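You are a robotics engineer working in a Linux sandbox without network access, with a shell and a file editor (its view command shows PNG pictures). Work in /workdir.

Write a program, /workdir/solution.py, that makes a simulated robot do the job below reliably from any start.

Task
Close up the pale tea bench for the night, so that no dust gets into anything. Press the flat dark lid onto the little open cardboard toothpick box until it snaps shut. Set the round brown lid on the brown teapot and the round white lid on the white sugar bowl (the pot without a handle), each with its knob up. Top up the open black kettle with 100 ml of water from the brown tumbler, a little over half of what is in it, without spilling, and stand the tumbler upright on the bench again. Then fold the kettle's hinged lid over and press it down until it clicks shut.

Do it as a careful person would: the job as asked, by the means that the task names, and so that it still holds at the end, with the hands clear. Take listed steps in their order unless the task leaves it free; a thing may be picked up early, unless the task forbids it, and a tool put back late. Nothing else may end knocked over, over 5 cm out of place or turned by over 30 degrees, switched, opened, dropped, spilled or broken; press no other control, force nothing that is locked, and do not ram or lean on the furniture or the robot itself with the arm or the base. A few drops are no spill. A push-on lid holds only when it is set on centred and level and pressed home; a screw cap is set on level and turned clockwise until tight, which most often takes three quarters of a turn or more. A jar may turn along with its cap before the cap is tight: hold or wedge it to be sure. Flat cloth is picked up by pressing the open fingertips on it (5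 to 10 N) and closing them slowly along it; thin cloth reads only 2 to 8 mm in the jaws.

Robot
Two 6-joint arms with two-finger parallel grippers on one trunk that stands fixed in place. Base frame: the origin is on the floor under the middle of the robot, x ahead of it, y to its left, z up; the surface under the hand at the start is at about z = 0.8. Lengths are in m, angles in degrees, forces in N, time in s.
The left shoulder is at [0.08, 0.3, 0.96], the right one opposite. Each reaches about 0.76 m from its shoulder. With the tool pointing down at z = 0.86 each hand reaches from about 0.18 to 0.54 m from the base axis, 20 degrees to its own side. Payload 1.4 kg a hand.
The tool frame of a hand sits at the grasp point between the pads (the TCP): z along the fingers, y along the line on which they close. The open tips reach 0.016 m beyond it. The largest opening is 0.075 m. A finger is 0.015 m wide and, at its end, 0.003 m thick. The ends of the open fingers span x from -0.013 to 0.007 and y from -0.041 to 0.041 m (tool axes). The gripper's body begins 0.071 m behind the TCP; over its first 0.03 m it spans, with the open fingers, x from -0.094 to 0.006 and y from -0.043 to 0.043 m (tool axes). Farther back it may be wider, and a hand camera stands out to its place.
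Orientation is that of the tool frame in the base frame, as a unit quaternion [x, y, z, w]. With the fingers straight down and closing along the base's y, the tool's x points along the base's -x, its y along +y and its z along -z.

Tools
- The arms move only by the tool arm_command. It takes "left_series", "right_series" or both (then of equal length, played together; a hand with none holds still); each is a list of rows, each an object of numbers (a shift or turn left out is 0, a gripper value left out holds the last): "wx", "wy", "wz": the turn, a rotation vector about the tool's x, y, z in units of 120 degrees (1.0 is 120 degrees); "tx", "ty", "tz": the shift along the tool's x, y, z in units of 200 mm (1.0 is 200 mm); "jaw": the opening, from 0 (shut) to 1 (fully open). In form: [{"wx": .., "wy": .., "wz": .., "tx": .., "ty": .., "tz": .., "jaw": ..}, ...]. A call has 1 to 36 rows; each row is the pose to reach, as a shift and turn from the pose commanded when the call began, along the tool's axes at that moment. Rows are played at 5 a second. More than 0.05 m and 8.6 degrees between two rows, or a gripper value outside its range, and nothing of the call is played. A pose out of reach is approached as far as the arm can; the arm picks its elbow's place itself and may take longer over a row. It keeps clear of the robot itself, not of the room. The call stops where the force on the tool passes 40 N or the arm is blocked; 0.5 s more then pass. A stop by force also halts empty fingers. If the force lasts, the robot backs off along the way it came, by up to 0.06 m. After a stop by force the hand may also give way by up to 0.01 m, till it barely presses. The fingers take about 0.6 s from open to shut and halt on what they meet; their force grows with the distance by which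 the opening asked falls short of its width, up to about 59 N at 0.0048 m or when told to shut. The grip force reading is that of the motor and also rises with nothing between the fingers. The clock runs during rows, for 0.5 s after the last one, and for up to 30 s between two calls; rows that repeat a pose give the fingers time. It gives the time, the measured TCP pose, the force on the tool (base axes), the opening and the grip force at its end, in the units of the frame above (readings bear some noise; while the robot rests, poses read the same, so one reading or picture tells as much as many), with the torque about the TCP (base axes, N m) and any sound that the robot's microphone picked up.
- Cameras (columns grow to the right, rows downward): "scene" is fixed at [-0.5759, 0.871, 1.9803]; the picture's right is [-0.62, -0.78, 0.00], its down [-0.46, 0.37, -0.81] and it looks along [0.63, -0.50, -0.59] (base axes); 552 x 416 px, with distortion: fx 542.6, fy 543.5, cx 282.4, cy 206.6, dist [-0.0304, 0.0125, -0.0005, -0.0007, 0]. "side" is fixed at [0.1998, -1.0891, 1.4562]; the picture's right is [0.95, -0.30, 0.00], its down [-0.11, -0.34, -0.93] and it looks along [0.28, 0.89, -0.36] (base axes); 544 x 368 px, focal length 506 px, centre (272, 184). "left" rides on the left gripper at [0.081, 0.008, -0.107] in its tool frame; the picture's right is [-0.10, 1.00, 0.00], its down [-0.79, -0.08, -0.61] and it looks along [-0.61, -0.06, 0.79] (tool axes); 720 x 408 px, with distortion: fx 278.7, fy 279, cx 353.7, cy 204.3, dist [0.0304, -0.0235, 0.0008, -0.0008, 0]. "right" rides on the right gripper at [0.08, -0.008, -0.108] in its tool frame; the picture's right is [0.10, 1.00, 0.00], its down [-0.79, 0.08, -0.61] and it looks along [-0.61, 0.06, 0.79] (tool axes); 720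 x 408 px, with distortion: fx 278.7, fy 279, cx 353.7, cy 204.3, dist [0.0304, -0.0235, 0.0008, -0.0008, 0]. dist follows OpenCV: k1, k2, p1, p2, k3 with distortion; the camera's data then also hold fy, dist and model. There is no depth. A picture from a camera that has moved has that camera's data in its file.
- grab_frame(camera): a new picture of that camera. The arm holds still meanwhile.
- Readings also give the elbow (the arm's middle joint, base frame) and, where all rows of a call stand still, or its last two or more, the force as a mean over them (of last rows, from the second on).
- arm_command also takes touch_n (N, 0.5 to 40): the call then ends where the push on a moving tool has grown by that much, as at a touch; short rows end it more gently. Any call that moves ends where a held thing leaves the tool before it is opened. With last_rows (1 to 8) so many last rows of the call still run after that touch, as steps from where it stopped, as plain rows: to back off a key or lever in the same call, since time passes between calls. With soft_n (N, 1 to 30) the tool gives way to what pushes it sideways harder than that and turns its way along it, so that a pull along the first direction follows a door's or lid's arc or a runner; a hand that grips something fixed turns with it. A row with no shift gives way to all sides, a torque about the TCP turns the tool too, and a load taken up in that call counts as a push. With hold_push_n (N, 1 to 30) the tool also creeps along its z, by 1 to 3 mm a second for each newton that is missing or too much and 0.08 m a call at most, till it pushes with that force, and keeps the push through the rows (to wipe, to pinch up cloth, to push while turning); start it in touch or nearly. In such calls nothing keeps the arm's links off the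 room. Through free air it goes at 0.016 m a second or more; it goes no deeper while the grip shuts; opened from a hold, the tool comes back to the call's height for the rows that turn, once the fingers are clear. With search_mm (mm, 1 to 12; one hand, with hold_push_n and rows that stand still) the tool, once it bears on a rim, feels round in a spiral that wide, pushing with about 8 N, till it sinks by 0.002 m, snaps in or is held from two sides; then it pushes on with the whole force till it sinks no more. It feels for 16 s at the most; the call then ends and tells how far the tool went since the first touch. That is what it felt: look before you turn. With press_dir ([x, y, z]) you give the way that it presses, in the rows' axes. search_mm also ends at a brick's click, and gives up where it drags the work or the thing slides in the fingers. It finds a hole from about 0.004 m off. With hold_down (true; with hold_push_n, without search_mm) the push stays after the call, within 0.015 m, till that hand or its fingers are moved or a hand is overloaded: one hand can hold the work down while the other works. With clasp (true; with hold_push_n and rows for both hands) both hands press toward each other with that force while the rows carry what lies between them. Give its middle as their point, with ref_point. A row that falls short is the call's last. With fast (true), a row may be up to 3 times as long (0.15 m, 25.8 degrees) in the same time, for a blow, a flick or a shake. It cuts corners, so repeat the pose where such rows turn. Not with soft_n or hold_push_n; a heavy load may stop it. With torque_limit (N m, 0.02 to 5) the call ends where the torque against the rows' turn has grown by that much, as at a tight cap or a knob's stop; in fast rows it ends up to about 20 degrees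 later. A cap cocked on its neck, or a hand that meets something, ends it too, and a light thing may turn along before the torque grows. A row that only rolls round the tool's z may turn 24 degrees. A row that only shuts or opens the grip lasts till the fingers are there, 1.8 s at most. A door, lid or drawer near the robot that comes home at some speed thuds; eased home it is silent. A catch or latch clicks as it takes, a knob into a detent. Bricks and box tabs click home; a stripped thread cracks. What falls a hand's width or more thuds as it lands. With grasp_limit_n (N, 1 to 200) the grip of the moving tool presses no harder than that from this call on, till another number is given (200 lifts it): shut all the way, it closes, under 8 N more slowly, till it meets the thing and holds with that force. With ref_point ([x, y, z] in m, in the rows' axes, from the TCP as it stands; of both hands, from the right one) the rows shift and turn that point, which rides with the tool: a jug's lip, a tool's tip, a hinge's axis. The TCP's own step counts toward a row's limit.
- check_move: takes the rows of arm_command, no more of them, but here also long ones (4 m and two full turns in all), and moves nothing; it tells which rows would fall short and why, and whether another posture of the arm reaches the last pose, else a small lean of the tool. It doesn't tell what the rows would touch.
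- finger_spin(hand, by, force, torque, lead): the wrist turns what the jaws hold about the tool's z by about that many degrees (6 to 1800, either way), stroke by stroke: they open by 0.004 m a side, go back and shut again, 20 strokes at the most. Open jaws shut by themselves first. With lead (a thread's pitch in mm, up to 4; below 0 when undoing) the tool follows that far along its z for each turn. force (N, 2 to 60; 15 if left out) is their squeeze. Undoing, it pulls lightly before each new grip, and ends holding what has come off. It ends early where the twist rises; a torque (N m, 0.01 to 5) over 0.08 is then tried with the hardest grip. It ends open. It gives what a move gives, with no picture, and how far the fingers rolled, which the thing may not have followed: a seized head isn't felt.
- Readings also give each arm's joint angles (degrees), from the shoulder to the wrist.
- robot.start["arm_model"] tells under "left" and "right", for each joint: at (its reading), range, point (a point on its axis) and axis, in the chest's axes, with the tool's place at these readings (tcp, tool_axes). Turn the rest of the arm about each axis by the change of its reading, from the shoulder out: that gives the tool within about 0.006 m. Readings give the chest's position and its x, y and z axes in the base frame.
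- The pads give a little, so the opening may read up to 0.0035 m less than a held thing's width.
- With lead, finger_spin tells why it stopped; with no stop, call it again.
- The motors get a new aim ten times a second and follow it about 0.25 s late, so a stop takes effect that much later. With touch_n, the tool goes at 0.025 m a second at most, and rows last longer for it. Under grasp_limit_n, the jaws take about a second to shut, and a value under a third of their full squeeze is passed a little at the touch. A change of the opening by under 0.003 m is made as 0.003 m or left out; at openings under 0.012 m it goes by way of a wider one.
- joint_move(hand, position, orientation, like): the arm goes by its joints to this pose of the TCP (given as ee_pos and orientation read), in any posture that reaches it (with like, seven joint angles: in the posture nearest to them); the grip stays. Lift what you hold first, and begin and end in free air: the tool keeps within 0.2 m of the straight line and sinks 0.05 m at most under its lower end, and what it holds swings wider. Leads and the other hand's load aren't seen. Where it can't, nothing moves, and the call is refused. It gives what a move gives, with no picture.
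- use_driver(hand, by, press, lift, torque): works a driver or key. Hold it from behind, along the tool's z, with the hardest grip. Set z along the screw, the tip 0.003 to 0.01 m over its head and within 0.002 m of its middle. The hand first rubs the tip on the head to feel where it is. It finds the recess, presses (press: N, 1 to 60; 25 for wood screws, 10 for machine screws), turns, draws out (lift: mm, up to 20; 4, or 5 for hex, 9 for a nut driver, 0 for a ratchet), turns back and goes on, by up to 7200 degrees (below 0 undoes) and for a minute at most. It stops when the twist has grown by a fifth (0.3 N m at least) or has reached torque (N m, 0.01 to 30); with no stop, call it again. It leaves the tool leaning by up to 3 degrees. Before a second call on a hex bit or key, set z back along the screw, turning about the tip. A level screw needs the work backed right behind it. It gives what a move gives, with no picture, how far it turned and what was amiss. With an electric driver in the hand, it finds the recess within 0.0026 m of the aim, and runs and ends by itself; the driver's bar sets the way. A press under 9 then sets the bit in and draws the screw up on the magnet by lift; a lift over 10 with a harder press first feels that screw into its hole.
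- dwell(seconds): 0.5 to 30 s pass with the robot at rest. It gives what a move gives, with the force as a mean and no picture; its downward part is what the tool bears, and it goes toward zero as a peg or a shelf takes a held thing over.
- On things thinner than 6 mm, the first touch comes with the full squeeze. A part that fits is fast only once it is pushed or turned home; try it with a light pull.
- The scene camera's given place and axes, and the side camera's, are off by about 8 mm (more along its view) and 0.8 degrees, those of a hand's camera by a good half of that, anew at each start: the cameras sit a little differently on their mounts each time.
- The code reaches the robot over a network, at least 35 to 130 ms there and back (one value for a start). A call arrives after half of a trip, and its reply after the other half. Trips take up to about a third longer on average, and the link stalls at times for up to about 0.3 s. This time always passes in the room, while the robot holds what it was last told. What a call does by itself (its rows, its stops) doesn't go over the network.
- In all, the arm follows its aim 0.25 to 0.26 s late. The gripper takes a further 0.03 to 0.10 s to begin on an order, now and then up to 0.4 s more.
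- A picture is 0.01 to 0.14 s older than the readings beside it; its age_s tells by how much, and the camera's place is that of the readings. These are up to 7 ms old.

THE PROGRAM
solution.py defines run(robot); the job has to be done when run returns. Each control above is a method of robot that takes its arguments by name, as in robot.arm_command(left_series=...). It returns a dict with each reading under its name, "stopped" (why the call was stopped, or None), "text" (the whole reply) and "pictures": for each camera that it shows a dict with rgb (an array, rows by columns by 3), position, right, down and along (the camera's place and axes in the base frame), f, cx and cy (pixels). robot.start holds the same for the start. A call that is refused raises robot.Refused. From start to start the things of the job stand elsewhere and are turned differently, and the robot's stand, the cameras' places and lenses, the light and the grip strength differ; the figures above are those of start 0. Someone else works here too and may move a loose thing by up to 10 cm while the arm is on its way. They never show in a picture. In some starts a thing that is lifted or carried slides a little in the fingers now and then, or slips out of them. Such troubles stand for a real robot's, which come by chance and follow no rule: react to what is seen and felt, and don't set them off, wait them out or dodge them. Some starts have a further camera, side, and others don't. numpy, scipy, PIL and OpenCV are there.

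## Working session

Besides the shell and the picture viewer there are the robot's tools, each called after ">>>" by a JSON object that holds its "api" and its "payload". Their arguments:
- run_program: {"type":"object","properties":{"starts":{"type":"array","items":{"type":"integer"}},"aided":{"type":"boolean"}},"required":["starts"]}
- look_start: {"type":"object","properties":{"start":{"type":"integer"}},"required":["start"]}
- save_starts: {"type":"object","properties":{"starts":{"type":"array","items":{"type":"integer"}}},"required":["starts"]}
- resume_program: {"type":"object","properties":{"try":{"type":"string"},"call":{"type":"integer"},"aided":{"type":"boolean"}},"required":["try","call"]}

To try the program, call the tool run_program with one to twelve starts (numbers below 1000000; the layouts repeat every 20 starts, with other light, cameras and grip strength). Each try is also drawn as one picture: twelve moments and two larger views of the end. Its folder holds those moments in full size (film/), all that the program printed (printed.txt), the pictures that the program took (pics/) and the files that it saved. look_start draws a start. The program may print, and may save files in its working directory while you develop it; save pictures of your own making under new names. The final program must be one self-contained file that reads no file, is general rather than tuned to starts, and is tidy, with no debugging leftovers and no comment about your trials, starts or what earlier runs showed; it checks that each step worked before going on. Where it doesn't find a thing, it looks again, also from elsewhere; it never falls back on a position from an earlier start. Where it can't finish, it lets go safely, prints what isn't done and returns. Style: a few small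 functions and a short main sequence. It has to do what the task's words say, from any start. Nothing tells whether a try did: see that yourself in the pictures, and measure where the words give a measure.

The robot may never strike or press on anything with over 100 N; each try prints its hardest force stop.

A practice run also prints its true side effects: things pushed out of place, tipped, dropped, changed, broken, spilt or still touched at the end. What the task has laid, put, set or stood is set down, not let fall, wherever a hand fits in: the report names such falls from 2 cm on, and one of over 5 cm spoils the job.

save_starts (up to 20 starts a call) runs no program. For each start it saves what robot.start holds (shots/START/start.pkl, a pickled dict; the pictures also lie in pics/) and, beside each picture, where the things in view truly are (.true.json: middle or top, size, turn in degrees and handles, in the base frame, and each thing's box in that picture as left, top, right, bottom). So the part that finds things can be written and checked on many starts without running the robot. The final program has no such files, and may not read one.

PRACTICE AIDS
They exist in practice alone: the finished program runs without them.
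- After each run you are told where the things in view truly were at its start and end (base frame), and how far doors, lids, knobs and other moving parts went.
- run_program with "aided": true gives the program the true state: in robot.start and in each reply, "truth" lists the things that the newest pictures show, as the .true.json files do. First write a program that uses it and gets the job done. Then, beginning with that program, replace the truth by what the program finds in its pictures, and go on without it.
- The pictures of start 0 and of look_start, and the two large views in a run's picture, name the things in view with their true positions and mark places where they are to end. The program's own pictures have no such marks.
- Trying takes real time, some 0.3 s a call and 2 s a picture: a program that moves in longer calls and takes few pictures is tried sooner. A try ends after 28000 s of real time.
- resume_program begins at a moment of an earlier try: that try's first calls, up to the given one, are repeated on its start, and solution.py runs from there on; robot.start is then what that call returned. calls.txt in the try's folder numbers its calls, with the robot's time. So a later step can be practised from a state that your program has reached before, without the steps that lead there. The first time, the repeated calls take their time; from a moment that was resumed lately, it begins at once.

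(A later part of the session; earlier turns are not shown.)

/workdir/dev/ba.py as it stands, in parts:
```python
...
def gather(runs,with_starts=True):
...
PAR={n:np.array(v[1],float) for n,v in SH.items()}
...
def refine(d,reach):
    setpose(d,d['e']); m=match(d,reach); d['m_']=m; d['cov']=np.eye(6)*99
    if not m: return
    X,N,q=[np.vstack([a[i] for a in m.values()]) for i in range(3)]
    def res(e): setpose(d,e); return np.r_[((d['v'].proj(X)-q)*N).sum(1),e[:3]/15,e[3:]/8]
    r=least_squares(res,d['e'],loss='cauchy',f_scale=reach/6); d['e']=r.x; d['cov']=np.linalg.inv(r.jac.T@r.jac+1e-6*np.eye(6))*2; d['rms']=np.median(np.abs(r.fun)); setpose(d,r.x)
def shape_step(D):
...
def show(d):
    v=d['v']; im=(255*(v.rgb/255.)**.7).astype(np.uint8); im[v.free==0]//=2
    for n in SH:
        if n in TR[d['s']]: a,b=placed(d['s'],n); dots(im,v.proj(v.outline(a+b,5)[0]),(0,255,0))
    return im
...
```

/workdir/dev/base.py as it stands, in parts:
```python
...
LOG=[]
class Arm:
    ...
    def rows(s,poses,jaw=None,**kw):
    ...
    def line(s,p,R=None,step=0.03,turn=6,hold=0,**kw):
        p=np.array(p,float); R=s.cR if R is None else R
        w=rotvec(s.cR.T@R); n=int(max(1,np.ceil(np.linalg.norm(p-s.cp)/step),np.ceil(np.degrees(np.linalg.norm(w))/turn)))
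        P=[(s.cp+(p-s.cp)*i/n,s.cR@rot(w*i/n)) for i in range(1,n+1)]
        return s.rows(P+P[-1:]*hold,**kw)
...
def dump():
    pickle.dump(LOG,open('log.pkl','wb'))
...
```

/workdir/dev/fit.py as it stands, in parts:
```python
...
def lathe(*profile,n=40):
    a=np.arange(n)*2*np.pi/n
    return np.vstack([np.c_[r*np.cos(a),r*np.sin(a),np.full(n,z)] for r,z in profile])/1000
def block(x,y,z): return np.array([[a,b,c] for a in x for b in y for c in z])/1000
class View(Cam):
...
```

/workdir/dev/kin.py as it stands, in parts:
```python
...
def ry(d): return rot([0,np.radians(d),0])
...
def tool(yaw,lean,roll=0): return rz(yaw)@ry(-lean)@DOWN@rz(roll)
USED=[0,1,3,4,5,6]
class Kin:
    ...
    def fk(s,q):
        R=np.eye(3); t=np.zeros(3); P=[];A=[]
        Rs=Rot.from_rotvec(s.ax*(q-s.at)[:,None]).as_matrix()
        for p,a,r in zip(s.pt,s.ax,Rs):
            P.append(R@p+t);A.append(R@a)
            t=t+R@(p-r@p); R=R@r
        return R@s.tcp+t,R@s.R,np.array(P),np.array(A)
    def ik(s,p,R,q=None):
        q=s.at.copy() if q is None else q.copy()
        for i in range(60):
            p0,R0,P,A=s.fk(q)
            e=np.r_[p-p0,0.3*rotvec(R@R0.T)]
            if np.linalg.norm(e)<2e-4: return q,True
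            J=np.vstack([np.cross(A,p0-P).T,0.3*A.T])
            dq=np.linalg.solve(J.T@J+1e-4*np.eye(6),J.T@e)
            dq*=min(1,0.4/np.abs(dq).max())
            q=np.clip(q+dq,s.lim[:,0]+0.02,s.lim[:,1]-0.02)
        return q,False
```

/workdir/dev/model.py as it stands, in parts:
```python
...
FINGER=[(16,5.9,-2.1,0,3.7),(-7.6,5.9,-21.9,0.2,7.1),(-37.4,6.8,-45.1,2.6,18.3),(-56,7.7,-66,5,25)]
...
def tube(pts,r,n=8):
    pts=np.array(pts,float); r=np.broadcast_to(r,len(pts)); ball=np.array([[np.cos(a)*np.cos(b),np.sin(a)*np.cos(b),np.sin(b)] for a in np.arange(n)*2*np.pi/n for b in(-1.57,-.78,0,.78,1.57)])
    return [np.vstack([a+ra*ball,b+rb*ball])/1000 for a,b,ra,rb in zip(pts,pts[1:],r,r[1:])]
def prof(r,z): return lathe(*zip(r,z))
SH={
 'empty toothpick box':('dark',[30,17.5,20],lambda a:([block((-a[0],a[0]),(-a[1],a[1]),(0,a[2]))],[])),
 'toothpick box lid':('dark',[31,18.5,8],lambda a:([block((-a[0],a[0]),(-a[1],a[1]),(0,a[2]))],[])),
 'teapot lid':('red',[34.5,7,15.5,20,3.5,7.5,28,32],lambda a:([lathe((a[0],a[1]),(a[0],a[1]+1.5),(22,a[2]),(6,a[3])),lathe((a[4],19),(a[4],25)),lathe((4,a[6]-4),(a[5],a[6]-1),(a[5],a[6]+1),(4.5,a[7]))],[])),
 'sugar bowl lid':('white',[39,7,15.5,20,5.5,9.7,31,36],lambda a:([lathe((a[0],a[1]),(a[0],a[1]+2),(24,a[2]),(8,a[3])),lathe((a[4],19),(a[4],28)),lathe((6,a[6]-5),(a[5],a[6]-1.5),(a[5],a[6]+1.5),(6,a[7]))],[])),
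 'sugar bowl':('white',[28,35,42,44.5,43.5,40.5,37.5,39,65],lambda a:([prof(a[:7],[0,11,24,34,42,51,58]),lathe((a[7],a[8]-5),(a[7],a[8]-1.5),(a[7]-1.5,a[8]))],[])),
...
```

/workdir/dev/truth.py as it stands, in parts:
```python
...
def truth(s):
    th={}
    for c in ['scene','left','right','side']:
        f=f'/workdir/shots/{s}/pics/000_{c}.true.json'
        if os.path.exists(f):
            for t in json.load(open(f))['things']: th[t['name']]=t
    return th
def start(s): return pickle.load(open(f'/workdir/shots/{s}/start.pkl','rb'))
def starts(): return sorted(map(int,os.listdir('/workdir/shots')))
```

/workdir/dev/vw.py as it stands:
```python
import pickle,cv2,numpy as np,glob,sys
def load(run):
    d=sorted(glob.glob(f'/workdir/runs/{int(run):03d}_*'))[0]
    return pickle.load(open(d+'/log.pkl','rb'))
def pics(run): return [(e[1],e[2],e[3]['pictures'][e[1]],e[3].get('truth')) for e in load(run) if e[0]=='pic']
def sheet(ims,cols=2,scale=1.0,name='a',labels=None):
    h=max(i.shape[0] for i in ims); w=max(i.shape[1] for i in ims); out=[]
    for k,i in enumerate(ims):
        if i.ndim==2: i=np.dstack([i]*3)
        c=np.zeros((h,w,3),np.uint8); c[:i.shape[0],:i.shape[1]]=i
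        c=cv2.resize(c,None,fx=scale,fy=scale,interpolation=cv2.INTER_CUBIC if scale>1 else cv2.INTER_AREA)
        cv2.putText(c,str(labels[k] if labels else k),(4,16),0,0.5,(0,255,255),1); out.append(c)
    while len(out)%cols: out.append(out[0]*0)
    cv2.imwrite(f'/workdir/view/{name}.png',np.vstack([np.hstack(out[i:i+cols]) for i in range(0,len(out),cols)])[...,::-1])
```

```bash
cd /workdir/dev; cat > em.py <<'E'
import pickle,numpy as np,sys
from kin import *; from truth import *
np.set_printoptions(linewidth=200,suppress=True,precision=1,floatmode='fixed',sign=' ')
D=pickle.load(open('ba.pkl','rb'))
def jac(K,q):
    p,R,P,A=K.fk(np.radians(q)); return np.vstack([np.cross(A,p-P).T*1000*np.pi/180,A.T]),R,P,A,p
for s,side in[(6,'right'),(6,'left'),(0,'left'),(0,'right')]:
    K=Kin(start(s),side); dd=[d for d in D if d['s']==s and d['side']==side and np.sqrt(np.diag(d['cov']))[3:].max()<0.7]
    for mode in('joints','joints+shift','joints+shift+tool'):
        Js=[]
        for d in dd:
            J,R,P,A,p=jac(K,d['q'])
            if 'shift' in mode: J=np.c_[J,np.eye(6)[:,:3]]
            if 'tool' in mode: J=np.c_[J,np.block([[R,0*R],[0*R,R]])]
            Js.append(J)
        W=[np.linalg.inv(d['cov']+np.diag([.5**2]*3+[.1**2]*3)) for d in dd]; n=Js[0].shape[1]
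        x=np.linalg.solve(sum(J.T@w@J for J,w in zip(Js,W))+np.eye(n)*.01,sum(J.T@w@d['e'] for J,w,d in zip(Js,W,dd)))
        r=np.array([d['e']-J@x for J,d in zip(Js,dd)])
        print(s,side,mode,len(dd),x,'rms',np.sqrt((r**2).mean(0)))
        if mode=='joints+shift' and side=='right' and s==6:
            for d,e in zip(dd,r): print('    ',e,d['q'].astype(int),d['f'])
E
python3 em.py
```

```text
6 right joints 13 [-1.3  1.1 -1.3  1.8 -2.8 -2.8] rms [ 1.0  2.3  1.2  0.2  0.3  0.2]
6 right joints+shift 13 [-0.7  0.3 -0.3  1.8 -2.6 -2.4  6.6 -3.1 -0.6] rms [ 1.1  1.2  1.1  0.2  0.5  0.2]
     [-0.5  1.8  1.1 -0.1 -1.2 -0.6] [  0  26  93  59  90   0] [0.8, -0.8, 0.0]
     [ 0.4 -0.2  0.5 -0.0 -0.6 -0.3] [ 20  50  44  73  89   0] [2.2, 0.7, 1.1]
     [-0.1  0.0 -0.5 -0.0 -0.3 -0.1] [ 20  31  89  40  90   0] [7.2, 1.8, -0.6]
     [-0.0 -0.3  0.5 -0.1 -0.2 -0.0] [ 20  16 123  -3  90   0] [3.5, 1.9, 0.0]
     [-0.2  0.5  0.2 -0.1 -0.4  0.2] [ 20  14 129  -8  90   0] [3.4, 0.7, -0.4]
     [ 1.3 -0.7  0.1 -0.1 -0.0 -0.3] [ 38  36  78  43  90   0] [-2.2, -2.6, 0.7]
     [-0.2 -0.9 -1.2 -0.4 -0.0  0.0] [ 38  22 114  -1  90   0] [4.7, 4.9, -1.4]
     [ 0.4 -1.0 -0.3 -0.3  0.2  0.0] [ 38  20 121  -6  90   0] [2.6, 2.5, -1.0]
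     [-1.4  1.8  1.2  0.0 -0.3  0.1] [ 19  47  41  60  89   0] [-0.5, 0.4, -0.7]
     [-1.9  0.4 -1.7  0.1 -0.6  0.1] [ 19  53  37  49  89   0] [1.5, 1.9, 1.7]
     [-2.6 -1.2 -1.1  0.0 -0.3 -0.3] [ 19  57  36  35  89   0] [4.3, 0.8, 1.3]
     [-1.2  0.4 -2.4  0.2 -0.4 -0.1] [ 19  50  58  22  89   0] [7.9, 2.2, 1.7]
     [-0.9  2.9  0.3  0.1 -0.2 -0.2] [  2  22  79  48  90   0] [-0.3, 0.0, -3.4]
6 right joints+shift+tool 13 [-0.7  0.6 -0.7  3.5 -5.2 -3.5  9.7 -2.6 -3.3 -4.9 -5.8 -3.6  2.7 -1.8  1.0] rms [ 1.0  0.8  0.9  0.2  0.4  0.2]
6 left joints 13 [ 0.4 -0.0  0.2 -0.5  1.1  0.0] rms [ 1.8  0.9  1.9  0.3  0.6  0.8]
6 left joints+shift 13 [ 0.6 -0.3  0.5 -0.5  1.1  0.2  1.7  1.8 -0.7] rms [ 1.5  0.9  1.8  0.3  0.6  0.7]
6 left joints+shift+tool 13 [ 0.7  0.3  0.1 -0.4  1.2 -0.5  1.5 -0.4  0.9  0.4  1.7 -1.6  0.1 -0.4 -0.8] rms [ 1.7  0.9  1.4  0.2  0.6  0.7]
0 left joints 5 [-2.0  3.5 -3.4  4.0 -2.7  2.3] rms [ 2.6  2.9  4.5  0.4  0.3  0.2]
0 left joints+shift 5 [-1.0 -0.0 -1.4  5.2 -2.7  3.2 16.3  5.2 -9.0] rms [ 0.8  0.4  0.7  0.3  0.2  0.1]
0 left joints+shift+tool 5 [-1.0  0.1 -1.9  5.5 -2.7  1.9 16.5  5.1 -8.5  1.3 -0.7  1.9 -0.1  0.0 -1.3] rms [ 0.7  0.4  0.7  0.3  0.2  0.1]
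0 right joints 4 [-0.3  2.7 -2.1  2.5 -0.3  0.3] rms [ 6.6  3.1  5.6  0.3  1.3  0.3]
0 right joints+shift 4 [ -1.0   1.6  -5.3   6.5  -0.4  -0.2   6.2   6.1 -19.9] rms [ 4.4  0.7  3.9  0.3  1.1  0.3]
0 right joints+shift+tool 4 [ -1.5   1.8  -4.0   4.3  -0.4   1.5   5.2   2.6 -19.3   2.3   4.6  -6.1  -0.2   0.6  -2.1] rms [ 4.4  0.6  3.8  0.3  1.0  0.3]
```

```bash
cd /workdir
cd dev; cat > e4.py <<'E'
def run(robot):
    L=Arm(robot,'left'); R=Arm(robot,'right'); out=[]
    try:
        L.line([0.30,0.3,0.98],tool(0,10)); R.line([0.30,-0.3,0.98],tool(0,10))
        for A,p,Rr in((L,[0.42,0.25,0.93],tool(-8,10)),(R,[0.45,-0.2,1.03],tool(15,45)),(R,[0.66,-0.2,0.99],tool(10,55))):
            A.line(p,Rr); q0,_=A.k.ik(A.cp,A.cR,A.q); rec=[]
            for d in np.r_[np.arange(0,1.3,.15),np.arange(1.2,-1.3,-.15),np.arange(-1.2,.7,.15)]:
                q=q0+np.radians(d)*np.array([1,1,1,1,1,1]); A.rows([A.k.fk(q)[:2]])
                rec.append((np.degrees(q-q0),np.degrees(A.k.ik(A.p,A.R,A.q)[0]-q0),np.degrees(A.q-q0),A.f))
            out.append(rec)
    finally: dump(); pickle.dump(out,open('out.pkl','wb'))
E
sed -i 's/<2e-4: return/<2e-5: return/' kin.py; ./mk.sh kin.py base.py e4.py
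```

```text
(no output)
```

>>> {"api": "run_program", "payload": {"starts": [17], "aided": true}}

```text
start 17: the program ran to its end; ended at 98 s after 122 calls; force stops 0; side effects: none; picture: runs/005_start17/film.png
truly, at the start (base frame, m): empty toothpick box middle [0.44, 0.13, 0.81], turned 91.0 degrees; teapot lid middle [0.455, -0.242, 0.816], turned 64.0 degrees; brown teapot middle [0.635, -0.225, 0.847], turned -157.0 degrees; sugar bowl lid middle [0.446, -0.023, 0.818], turned -161.0 degrees; sugar bowl middle [0.63, -0.02, 0.832], turned 90.0 degrees; smoked tumbler middle [0.63, 0.33, 0.865], turned 90.0 degrees; kettle middle [0.69, 0.137, 0.914], turned -90.0 degrees; tea bench top [0.63, -0.1, 0.8], turned 90.0 degrees; kettle lid middle [0.691, 0.115, 1.072], turned to 82.0 degrees (shut 0.0, open 82.0); toothpick box lid middle [0.48, 0.23, 0.804], turned 90.0 degrees; white guest towel middle [0.524, 0.39, 0.812], its own corners [[0.578, 0.328, 0.803], [0.581, 0.333, 0.809], [0.603, 0.347, 0.807], [0.579, 0.326, 0.819]], 29% lying open; blue teacup middle [0.55, -0.5, 0.836], turned -140.0 degrees; kettle switch middle [0.593, 0.113, 0.838], turned to 0.0 degrees (shut 0.0, open 14.0); kettle base middle [0.69, 0.168, 0.811], turned -90.0 degrees; tea tray middle [0.59, -0.59, 0.825], turned 90.0 degrees; towel warmer switch middle [0.638, 0.59, 0.834], turned to -7.0 degrees (shut -7.0, open 7.0)
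truly, at the end (base frame, m): empty toothpick box middle [0.44, 0.13, 0.81], turned 91.0 degrees; teapot lid middle [0.455, -0.242, 0.816], turned 64.0 degrees; brown teapot middle [0.635, -0.225, 0.847], turned -157.0 degrees; sugar bowl lid middle [0.446, -0.023, 0.818], turned -161.0 degrees; sugar bowl middle [0.63, -0.02, 0.832], turned 90.0 degrees; smoked tumbler middle [0.63, 0.33, 0.865], turned 90.0 degrees; kettle middle [0.69, 0.137, 0.914], turned -90.0 degrees; tea bench top [0.63, -0.1, 0.8], turned 90.0 degrees; kettle lid middle [0.691, 0.115, 1.072], turned to 82.0 degrees (shut 0.0, open 82.0); toothpick box lid middle [0.48, 0.23, 0.804], turned 90.0 degrees; white guest towel middle [0.524, 0.39, 0.812], its own corners [[0.578, 0.328, 0.803], [0.581, 0.333, 0.809], [0.603, 0.347, 0.807], [0.579, 0.326, 0.819]], 29% lying open; kettle switch middle [0.593, 0.113, 0.838], turned to 0.0 degrees (shut 0.0, open 14.0); dial middle [0.87, -0.11, 0.848], turned to 0.0 degrees (shut 0.0, open 355.0); steeping timer middle [0.87, -0.11, 0.817], turned -90.0 degrees; tea strainer middle [0.86, -0.35, 0.824], turned 98.0 degrees; kettle base middle [0.69, 0.168, 0.811], turned -90.0 degrees
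truly, parts that move: kettle lid turns from 0 (shut) to 82 (open) degrees: 82 at the start, 82 to 82 on the way, 82 at the end; kettle switch turns from 0 (shut) to 14 (open) degrees: 0 at the start, 0 to 0 on the way, 0 at the end; towel warmer switch turns from -7 (shut) to 7 (open) degrees: -7 at the start, -7 to -7 on the way, -7 at the end; dial turns from 0 (shut) to 355 (open) degrees: 0 at the start, 0 to 0 on the way, 0 at the end
```

```bash
cd /workdir/dev; cat >> vw.py <<'E'
def plot(series,w=300,h=240,xl=None,yl=None,title=''):
    im=np.full((h,w,3),255,np.uint8); allp=np.vstack([np.c_[x,y] for x,y in series]); xl=xl or (allp[:,0].min(),allp[:,0].max()); yl=yl or (allp[:,1].min(),allp[:,1].max())
    f=lambda x,y:np.c_[(np.array(x)-xl[0])/(xl[1]-xl[0]+1e-9)*(w-10)+5,h-5-(np.array(y)-yl[0])/(yl[1]-yl[0]+1e-9)*(h-10)].round().astype(np.int32)
    cv2.polylines(im,[f(xl,[0,0]),f([0,0],yl)],False,(200,200,200))
    for (x,y),c in zip(series,[(0,0,200),(200,0,0),(0,150,0),(150,0,150),(0,0,0),(200,130,0)]*5):
        P=f(x,y); cv2.polylines(im,[P],False,c,1,cv2.LINE_AA)
        for p in P: cv2.circle(im,tuple(map(int,p)),1,c,-1)
    cv2.putText(im,'%s x%.3g..%.3g y%.3g..%.3g'%(title,*xl,*yl),(4,h-4),0,.38,(0,0,0)); return im
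def lastrun():
    import os; return int(sorted(os.listdir('/workdir/runs'))[-1][:3])
E
python3 - <<'E'
from vw import *
out=pickle.load(open(glob.glob('../runs/%03d_*/out.pkl'%lastrun())[0],'rb')); ims=[]
for rec in out:
    c=np.array([r[0] for r in rec]); m=np.array([r[1] for r in rec])
    for j in range(6): ims.append(plot([(c[:,j],m[:,j]),([-1.5,1.5],[-1.5,1.5])],260,220,(-1.5,1.5),(-1.5,1.5)))
sheet(ims,6)
E
```

```text
(no output)
```

View /workdir/view/a.png

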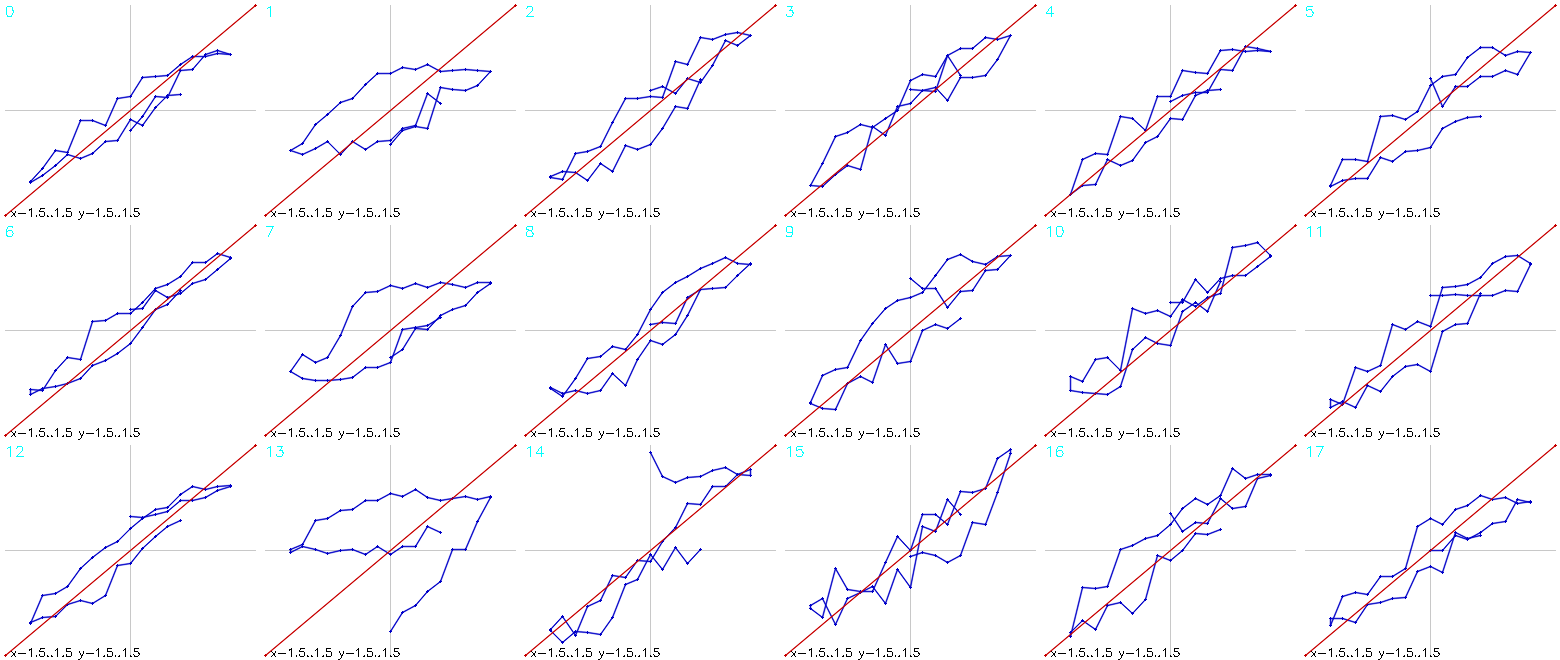

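```bash
cd /workdir/dev; python3 - <<'E'
from vw import *
np.set_printoptions(linewidth=200,suppress=True,precision=2,floatmode='fixed',sign=' ')
out=pickle.load(open(glob.glob('../runs/%03d_*/out.pkl'%lastrun())[0],'rb'))
for r in out[0][:26]: print('%5.2f'%r[0][0],r[1],r[2])
E
```

```text
 0.00 [-0.28 -0.48  0.29  0.30  0.13  0.46] [-0.21 -0.57  0.33  0.24  0.21  0.48]
 0.15 [-0.09 -0.28  0.35  0.29  0.21  0.06] [-0.11 -0.27  0.33  0.24  0.21  0.08]
 0.30 [ 0.20 -0.23  0.25  0.34  0.26  0.35] [ 0.19 -0.27  0.33  0.24  0.21  0.38]
 0.45 [ 0.19 -0.25  0.46  0.14  0.26  0.34] [ 0.19 -0.17  0.33  0.24  0.21  0.38]
 0.60 [ 0.58  0.32  0.40  0.47  0.59  0.48] [ 0.59  0.33  0.43  0.44  0.61  0.48]
 0.75 [ 0.58  0.30  0.64  0.48  0.57  0.49] [ 0.59  0.33  0.63  0.44  0.61  0.48]
 0.90 [ 0.80  0.29  0.99  0.51  0.91  0.57] [ 0.79  0.33  1.03  0.54  0.91  0.58]
 1.05 [ 0.85  0.36  0.93  0.73  0.89  0.51] [ 0.89  0.33  1.03  0.64  0.91  0.58]
 1.20 [ 0.80  0.56  1.07  1.08  0.85  0.82] [ 0.89  0.53  1.13  1.04  0.91  0.88]
 1.20 [ 0.80  0.56  1.07  1.08  0.85  0.82] [ 0.89  0.53  1.13  1.04  0.91  0.88]
 1.05 [ 0.82  0.57  1.12  1.02  0.85  0.84] [ 0.89  0.53  1.13  1.04  0.91  0.88]
 0.90 [ 0.77  0.58  1.09  1.04  0.84  0.79] [ 0.79  0.53  1.13  1.04  0.91  0.78]
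 0.75 [ 0.78  0.57  1.02  0.88  0.87  0.90] [ 0.79  0.53  1.03  0.84  0.91  0.78]
 0.60 [ 0.66  0.56  1.04  0.88  0.86  0.91] [ 0.69  0.53  1.03  0.84  0.81  0.78]
 0.45 [ 0.50  0.65  0.66  0.79  0.53  0.76] [ 0.49  0.63  0.73  0.74  0.51  0.78]
 0.30 [ 0.49  0.58  0.70  0.48  0.54  0.52] [ 0.49  0.63  0.63  0.54  0.51  0.48]
 0.15 [ 0.47  0.61  0.18  0.51  0.57  0.49] [ 0.49  0.53  0.33  0.44  0.51  0.48]
 0.00 [ 0.20  0.53  0.20  0.43  0.20  0.36] [ 0.19  0.53  0.23  0.44  0.21  0.28]
-0.15 [ 0.17  0.52  0.18 -0.00  0.20 -0.02] [ 0.19  0.53  0.13  0.04  0.21  0.08]
-0.30 [-0.21  0.37  0.17 -0.11 -0.28 -0.13] [-0.21  0.43  0.13 -0.06 -0.19 -0.12]
-0.45 [-0.14  0.17 -0.17 -0.24 -0.11 -0.08] [-0.21  0.03 -0.07 -0.36 -0.09 -0.02]
-0.60 [-0.15  0.12 -0.51 -0.20 -0.09 -0.09] [-0.21  0.13 -0.47 -0.26 -0.19 -0.02]
-0.75 [-0.61 -0.05 -0.59 -0.31 -0.63 -0.72] [-0.61 -0.17 -0.47 -0.46 -0.69 -0.72]
-0.90 [-0.58 -0.20 -0.62 -0.37 -0.61 -0.70] [-0.61 -0.17 -0.57 -0.46 -0.59 -0.62]
-1.05 [-0.82 -0.48 -0.99 -0.76 -0.70 -0.71] [-0.81 -0.57 -0.87 -0.86 -0.69 -0.72]
-1.20 [-1.01 -0.57 -0.95 -1.07 -1.20 -1.08] [-1.01 -0.57 -0.87 -1.16 -1.19 -1.12]
```

```bash
cd /workdir/dev; python3 - <<'E'
from vw import *; from kin import *; from truth import *
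np.set_printoptions(linewidth=200,suppress=True,precision=2,floatmode='fixed',sign=' ')
for run,s in((5,17),(3,6),(2,0)):
  for side in('left','right'):
    K=Kin(start(s),side); E=[];T=[]
    for e in load(run):
        if e[0]=='move' and e[1]==side:
            r=e[4]; q=np.radians(r[side+'_joint angles'])[USED]; qc,ok=K.ik(e[2],e[3],q); p,R,P,A=K.fk(q)
            J=np.vstack([np.cross(A,p-P).T,A.T]); E.append(qc-q); T.append(J.T@np.r_[r[side+'_ft_force'],r[side+'_moment']])
    E=np.array(E);T=np.array(T)
    print(run,side,len(E),'k',np.array([np.polyfit(E[:,j],T[:,j],1)[0] for j in range(6)]),'corr',np.array([np.corrcoef(E[:,j],T[:,j])[0,1] for j in range(6)]),'sdT',T.std(0),'meanE',np.degrees(E.mean(0)))
E
```

```text
5 left 41 k [-26.33 -28.21 -96.75 -58.36   8.01  -4.65] corr [-0.46 -0.50 -0.45 -0.35  0.29 -0.46] sdT [ 0.22  0.48  0.93  0.61  0.11  0.06] meanE [ 0.02  0.04 -0.06 -0.05 -0.01  0.05]
5 right 81 k [-41.08 -21.42 -73.22 -18.34   8.66  -6.61] corr [-0.46 -0.33 -0.35 -0.10  0.38 -0.62] sdT [ 0.34  0.71  1.33  0.97  0.10  0.05] meanE [-0.11 -0.04 -0.10 -0.01 -0.14  0.02]
3 left 25 k [-17.37  40.98 -55.79  16.08  -3.22   3.11] corr [-0.30  0.57 -0.42  0.12 -0.12  0.21] sdT [ 0.24  0.97  1.90  1.50  0.10  0.08] meanE [ 0.05 -0.12 -0.14  0.14 -0.08 -0.08]
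3 right 21 k [-21.27 -14.99 -34.55  21.60  -3.89  -2.55] corr [-0.18 -0.31 -0.47  0.33 -0.18 -0.16] sdT [ 0.32  0.67  1.07  0.75  0.10  0.05] meanE [ 0.04 -0.14 -0.05 -0.13 -0.03 -0.06]
2 left 35 k [ -42.75   22.54 -126.52   99.68   22.24   -9.76] corr [-0.35  0.35 -0.83  0.51  0.57 -0.60] sdT [ 0.20  0.48  1.11  0.77  0.10  0.06] meanE [ 0.09 -0.18  0.02 -0.05 -0.08  0.04]
2 right 34 k [ -41.72   41.56 -113.25   53.83   16.88  -14.17] corr [-0.52  0.44 -0.61  0.36  0.30 -0.75] sdT [ 0.22  0.55  1.16  0.76  0.12  0.06] meanE [-0.02 -0.32  0.20 -0.09 -0.17 -0.24]
```

```bash
cd /workdir/dev; python3 - <<'E'
from vw import *; from fit import *; from truth import *
for run in(3,):
    print([(p[0][0],round(float(v.kr),2),round(float(v.kb),2),int(v.lum)) for p in pics(run) for v in[View(p[2])]])
out=[]
for s in starts():
    st=start(s); out.append((s,[(round(float(v.kr),2),round(float(v.kb),2),int(v.lum),int(100*(v.rgb[...,0]>253).mean())) for c in('left','right') for v in[View(st['pictures'][c])]]))
print(out)
sheet([start(s)['pictures'][c]['rgb'] for s in(11,12,14) for c in('left','right')],3,.75)
E
```

```text
[('l', 1.23, 0.63, 174), ('l', 1.23, 0.63, 170), ('l', 1.23, 0.63, 172), ('l', 1.23, 0.63, 174), ('l', 1.23, 0.63, 158), ('l', 1.23, 0.63, 178), ('l', 1.23, 0.63, 189), ('l', 1.23, 0.63, 177), ('l', 1.23, 0.63, 177), ('l', 1.23, 0.63, 169), ('l', 1.24, 0.63, 164), ('l', 1.24, 0.62, 150), ('l', 1.24, 0.62, 166), ('l', 1.24, 0.63, 161), ('l', 1.25, 0.6, 134), ('l', 1.31, 0.55, 92), ('l', 1.32, 0.55, 84), ('r', 1.18, 0.64, 156), ('r', 1.18, 0.64, 170), ('r', 1.18, 0.64, 151), ('r', 1.18, 0.64, 150), ('r', 1.19, 0.63, 148), ('r', 1.19, 0.64, 151), ('r', 1.18, 0.63, 152), ('r', 1.19, 0.63, 155), ('r', 1.19, 0.62, 164), ('r', 1.2, 0.6, 135), ('r', 1.19, 0.62, 150), ('r',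 1.19, 0.63, 146), ('r', 1.19, 0.63, 138), ('r', 1.2, 0.61, 122), ('r', 1.19, 0.63, 158)]
[(0, [(1.23, 0.63, 167, 0), (1.16, 0.66, 191, 0)]), (2, [(1.18, 0.65, 170, 0), (1.2, 0.63, 151, 0)]), (3, [(1.18, 0.65, 175, 0), (1.18, 0.65, 165, 0)]), (4, [(1.15, 0.65, 181, 0), (1.19, 0.63, 191, 0)]), (5, [(1.17, 0.65, 177, 0), (1.19, 0.63, 159, 0)]), (6, [(1.23, 0.64, 182, 0), (1.18, 0.64, 165, 0)]), (7, [(1.13, 0.67, 176, 0), (1.18, 0.64, 176, 0)]), (8, [(1.18, 0.64, 159, 0), (1.16, 0.64, 188, 0)]), (9, [(1.15, 0.66, 184, 0), (1.08, 0.67, 174, 0)]), (10, [(1.18, 0.65, 180, 0), (1.17, 0.64, 146, 0)]), (11, [(1.19, 0.61, 197, 53), (1.17, 0.64, 182, 0)]), (12, [(1.16, 0.64, 119, 0), (1.18, 0.63, 140, 0)]), (13, [(1.19, 0.63, 164, 0), (1.18, 0.64, 151, 0)]), (14, [(1.15, 0.65, 174, 0), (1.16, 0.65, 159, 0)]), (15, [(1.15, 0.66, 171, 0), (1.16, 0.67, 175, 0)]), (16, [(1.18, 0.65, 185, 0), (1.17, 0.65, 165, 0)]), (17, [(1.16, 0.67, 169, 0), (1.17, 0.64, 157, 0)]), (18, [(1.11, 0.67, 180, 0), (1.15, 0.63, 200, 2)]), (19, [(1.18, 0.64, 183, 0), (1.18, 0.64, 154, 0)])]
```

View /workdir/view/a.png

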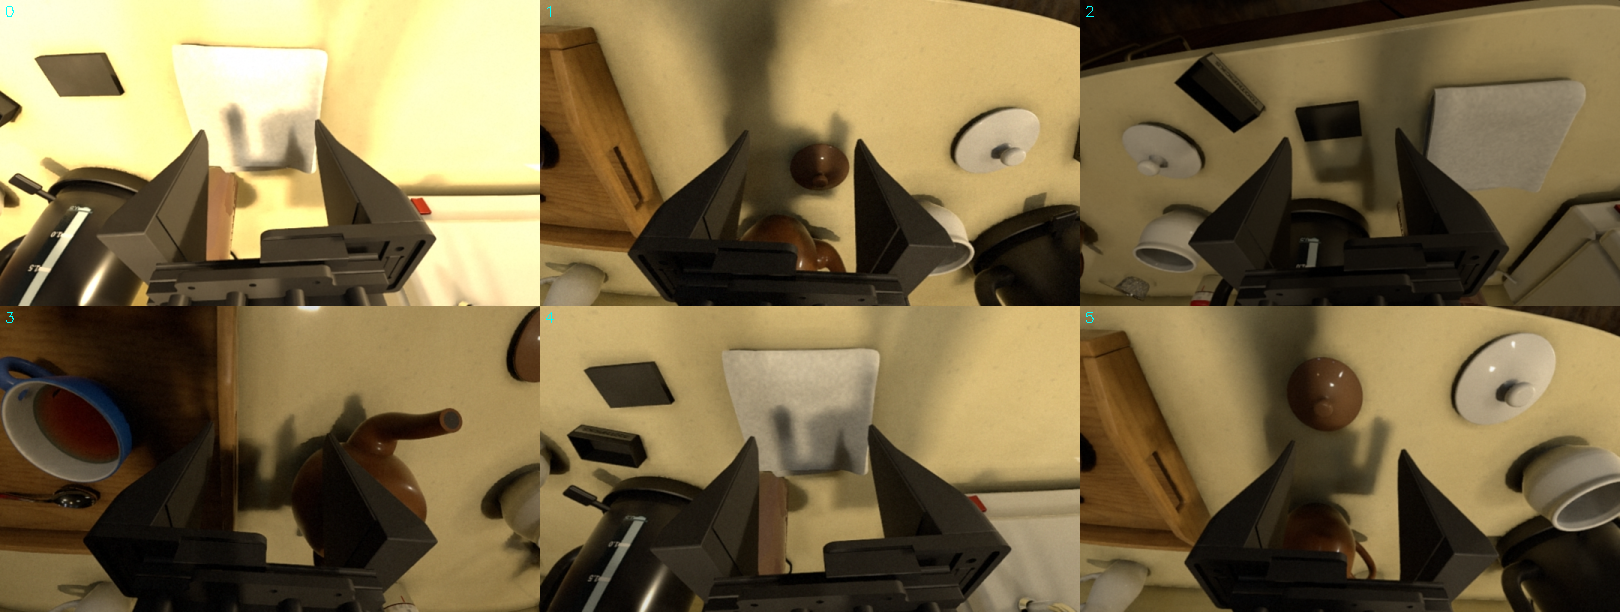

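```bash
cd /workdir/dev; cat >> model.py <<'E'
def klid(a):
    P=lathe((a[0],a[1]),(a[0],a[2]),(a[0]*.6,a[3])); P[:,0]=np.maximum(P[:,0],-a[4]/1000)
    return (P+[-a[5]/1000,0,0])@ry(82).T+[.062,0,.215]
SH['kettle base']=('dark',[89,89,15,85,23,77.5,69,59,211, 60,196,105,196,120,175,128,85,112,58,70,56,11.5, 50,178,17,75,208,5, 55,-3,8,14,46,60],
  lambda a:([lathe((a[0],0),(a[1],a[2]),(a[3],a[4])),lathe((a[5],22),(a[6],115),(a[7],a[8]))]+tube([(a[i],0,a[i+1]) for i in range(9,21,2)],a[21])+tube([(-a[22],0,a[23]),(-a[25],0,a[26])],[a[24],a[27]])+[klid(a[28:])],tube([(36,-63,38),(58,-100,40)],12)))
SH['brown teapot']=('red',[35,44.9,52.7,55.9,53.9,48.6,36.8,34.4,93.8, 45,35,16,68,44,12,82,68,8.5,95,83,6.5, 50,76,76,82,95,70,94,50,76,33,54,27,5],
  lambda a:([prof(a[:7],[0,13,30,46,62,78,90])+[.003,0,0],lathe((a[7],90),(a[7],a[8]))+[.003,0,0]]+tube([(-a[i],0,a[i+1]) for i in range(9,21,3)],a[11:21:3])+tube([(a[i],0,a[i+1]) for i in range(21,33,2)],a[33]),[]))
E
cat > ba2.py <<'E'
from ba import *
import ba
for n in('kettle base','brown teapot'): PAR[n]=np.array(SH[n][1],float)
D=gather([2,3,4]); old=pickle.load(open('ba.pkl','rb'))
for d,o in zip(D,old): d['e']=o['e']; refine(d,5)
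D=[d for d in D if np.sqrt(np.diag(d['cov']))[3:].max()<0.4 and d.get('rms',9)<.8 and 'jaw' not in d['tag']]; print(len(D))
keep=dict(SH)
for it in range(4):
    for n in list(SH):
        if n not in('kettle base','brown teapot'): del SH[n]
    shape_step(D); SH.update(keep)
    for d in D: refine(d,5 if it<2 else 3)
pickle.dump(PAR,open('par.pkl','wb'))
K=sorted(D,key=lambda d:-len(d['m_'].get('kettle base',[[]])[0]))[:4]+sorted(D,key=lambda d:-len(d['m_'].get('brown teapot',[[]])[0]))[:2]
sheet([show(d) for d in K],2,1.1)
E
time python3 ba2.py | tail -9
```

```text
kettle base 0.68 [ 87.8  89.5  15.4  86.5  22.9  78.3  69.6  58.5 211.4  60.2 195.6 105.3
 195.6 121.2 175.5 127.5  84.8 112.   58.6  70.5  56.   11.3  50.  178.1
  17.1  75.  208.1   5.2  55.3  -3.2   6.4  14.   44.5  59.2]
brown teapot 0.47 [35.9 43.3 52.1 56.  53.9 48.9 37.5 34.7 93.3 45.7 34.4 16.5 69.1 42.9
 12.7 82.2 68.1  8.5 94.5 83.6  6.7 50.1 75.8 75.9 81.9 95.1 69.9 95.5
 49.2 76.6 31.3 54.9 27.1  5.2]
kettle base 0.57 [ 87.4  89.6  15.3  86.7  22.9  78.5  69.7  58.5 211.5  60.2 195.4 105.3
 195.5 121.4 175.8 127.4  84.8 112.   58.9  70.6  55.8  11.3  50.1 178.1
  17.2  75.  208.    5.3  55.5  -3.1   6.   14.   44.3  59.1]
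real	1m43.159s
user	1m46.828s
sys	0m0.660s
```

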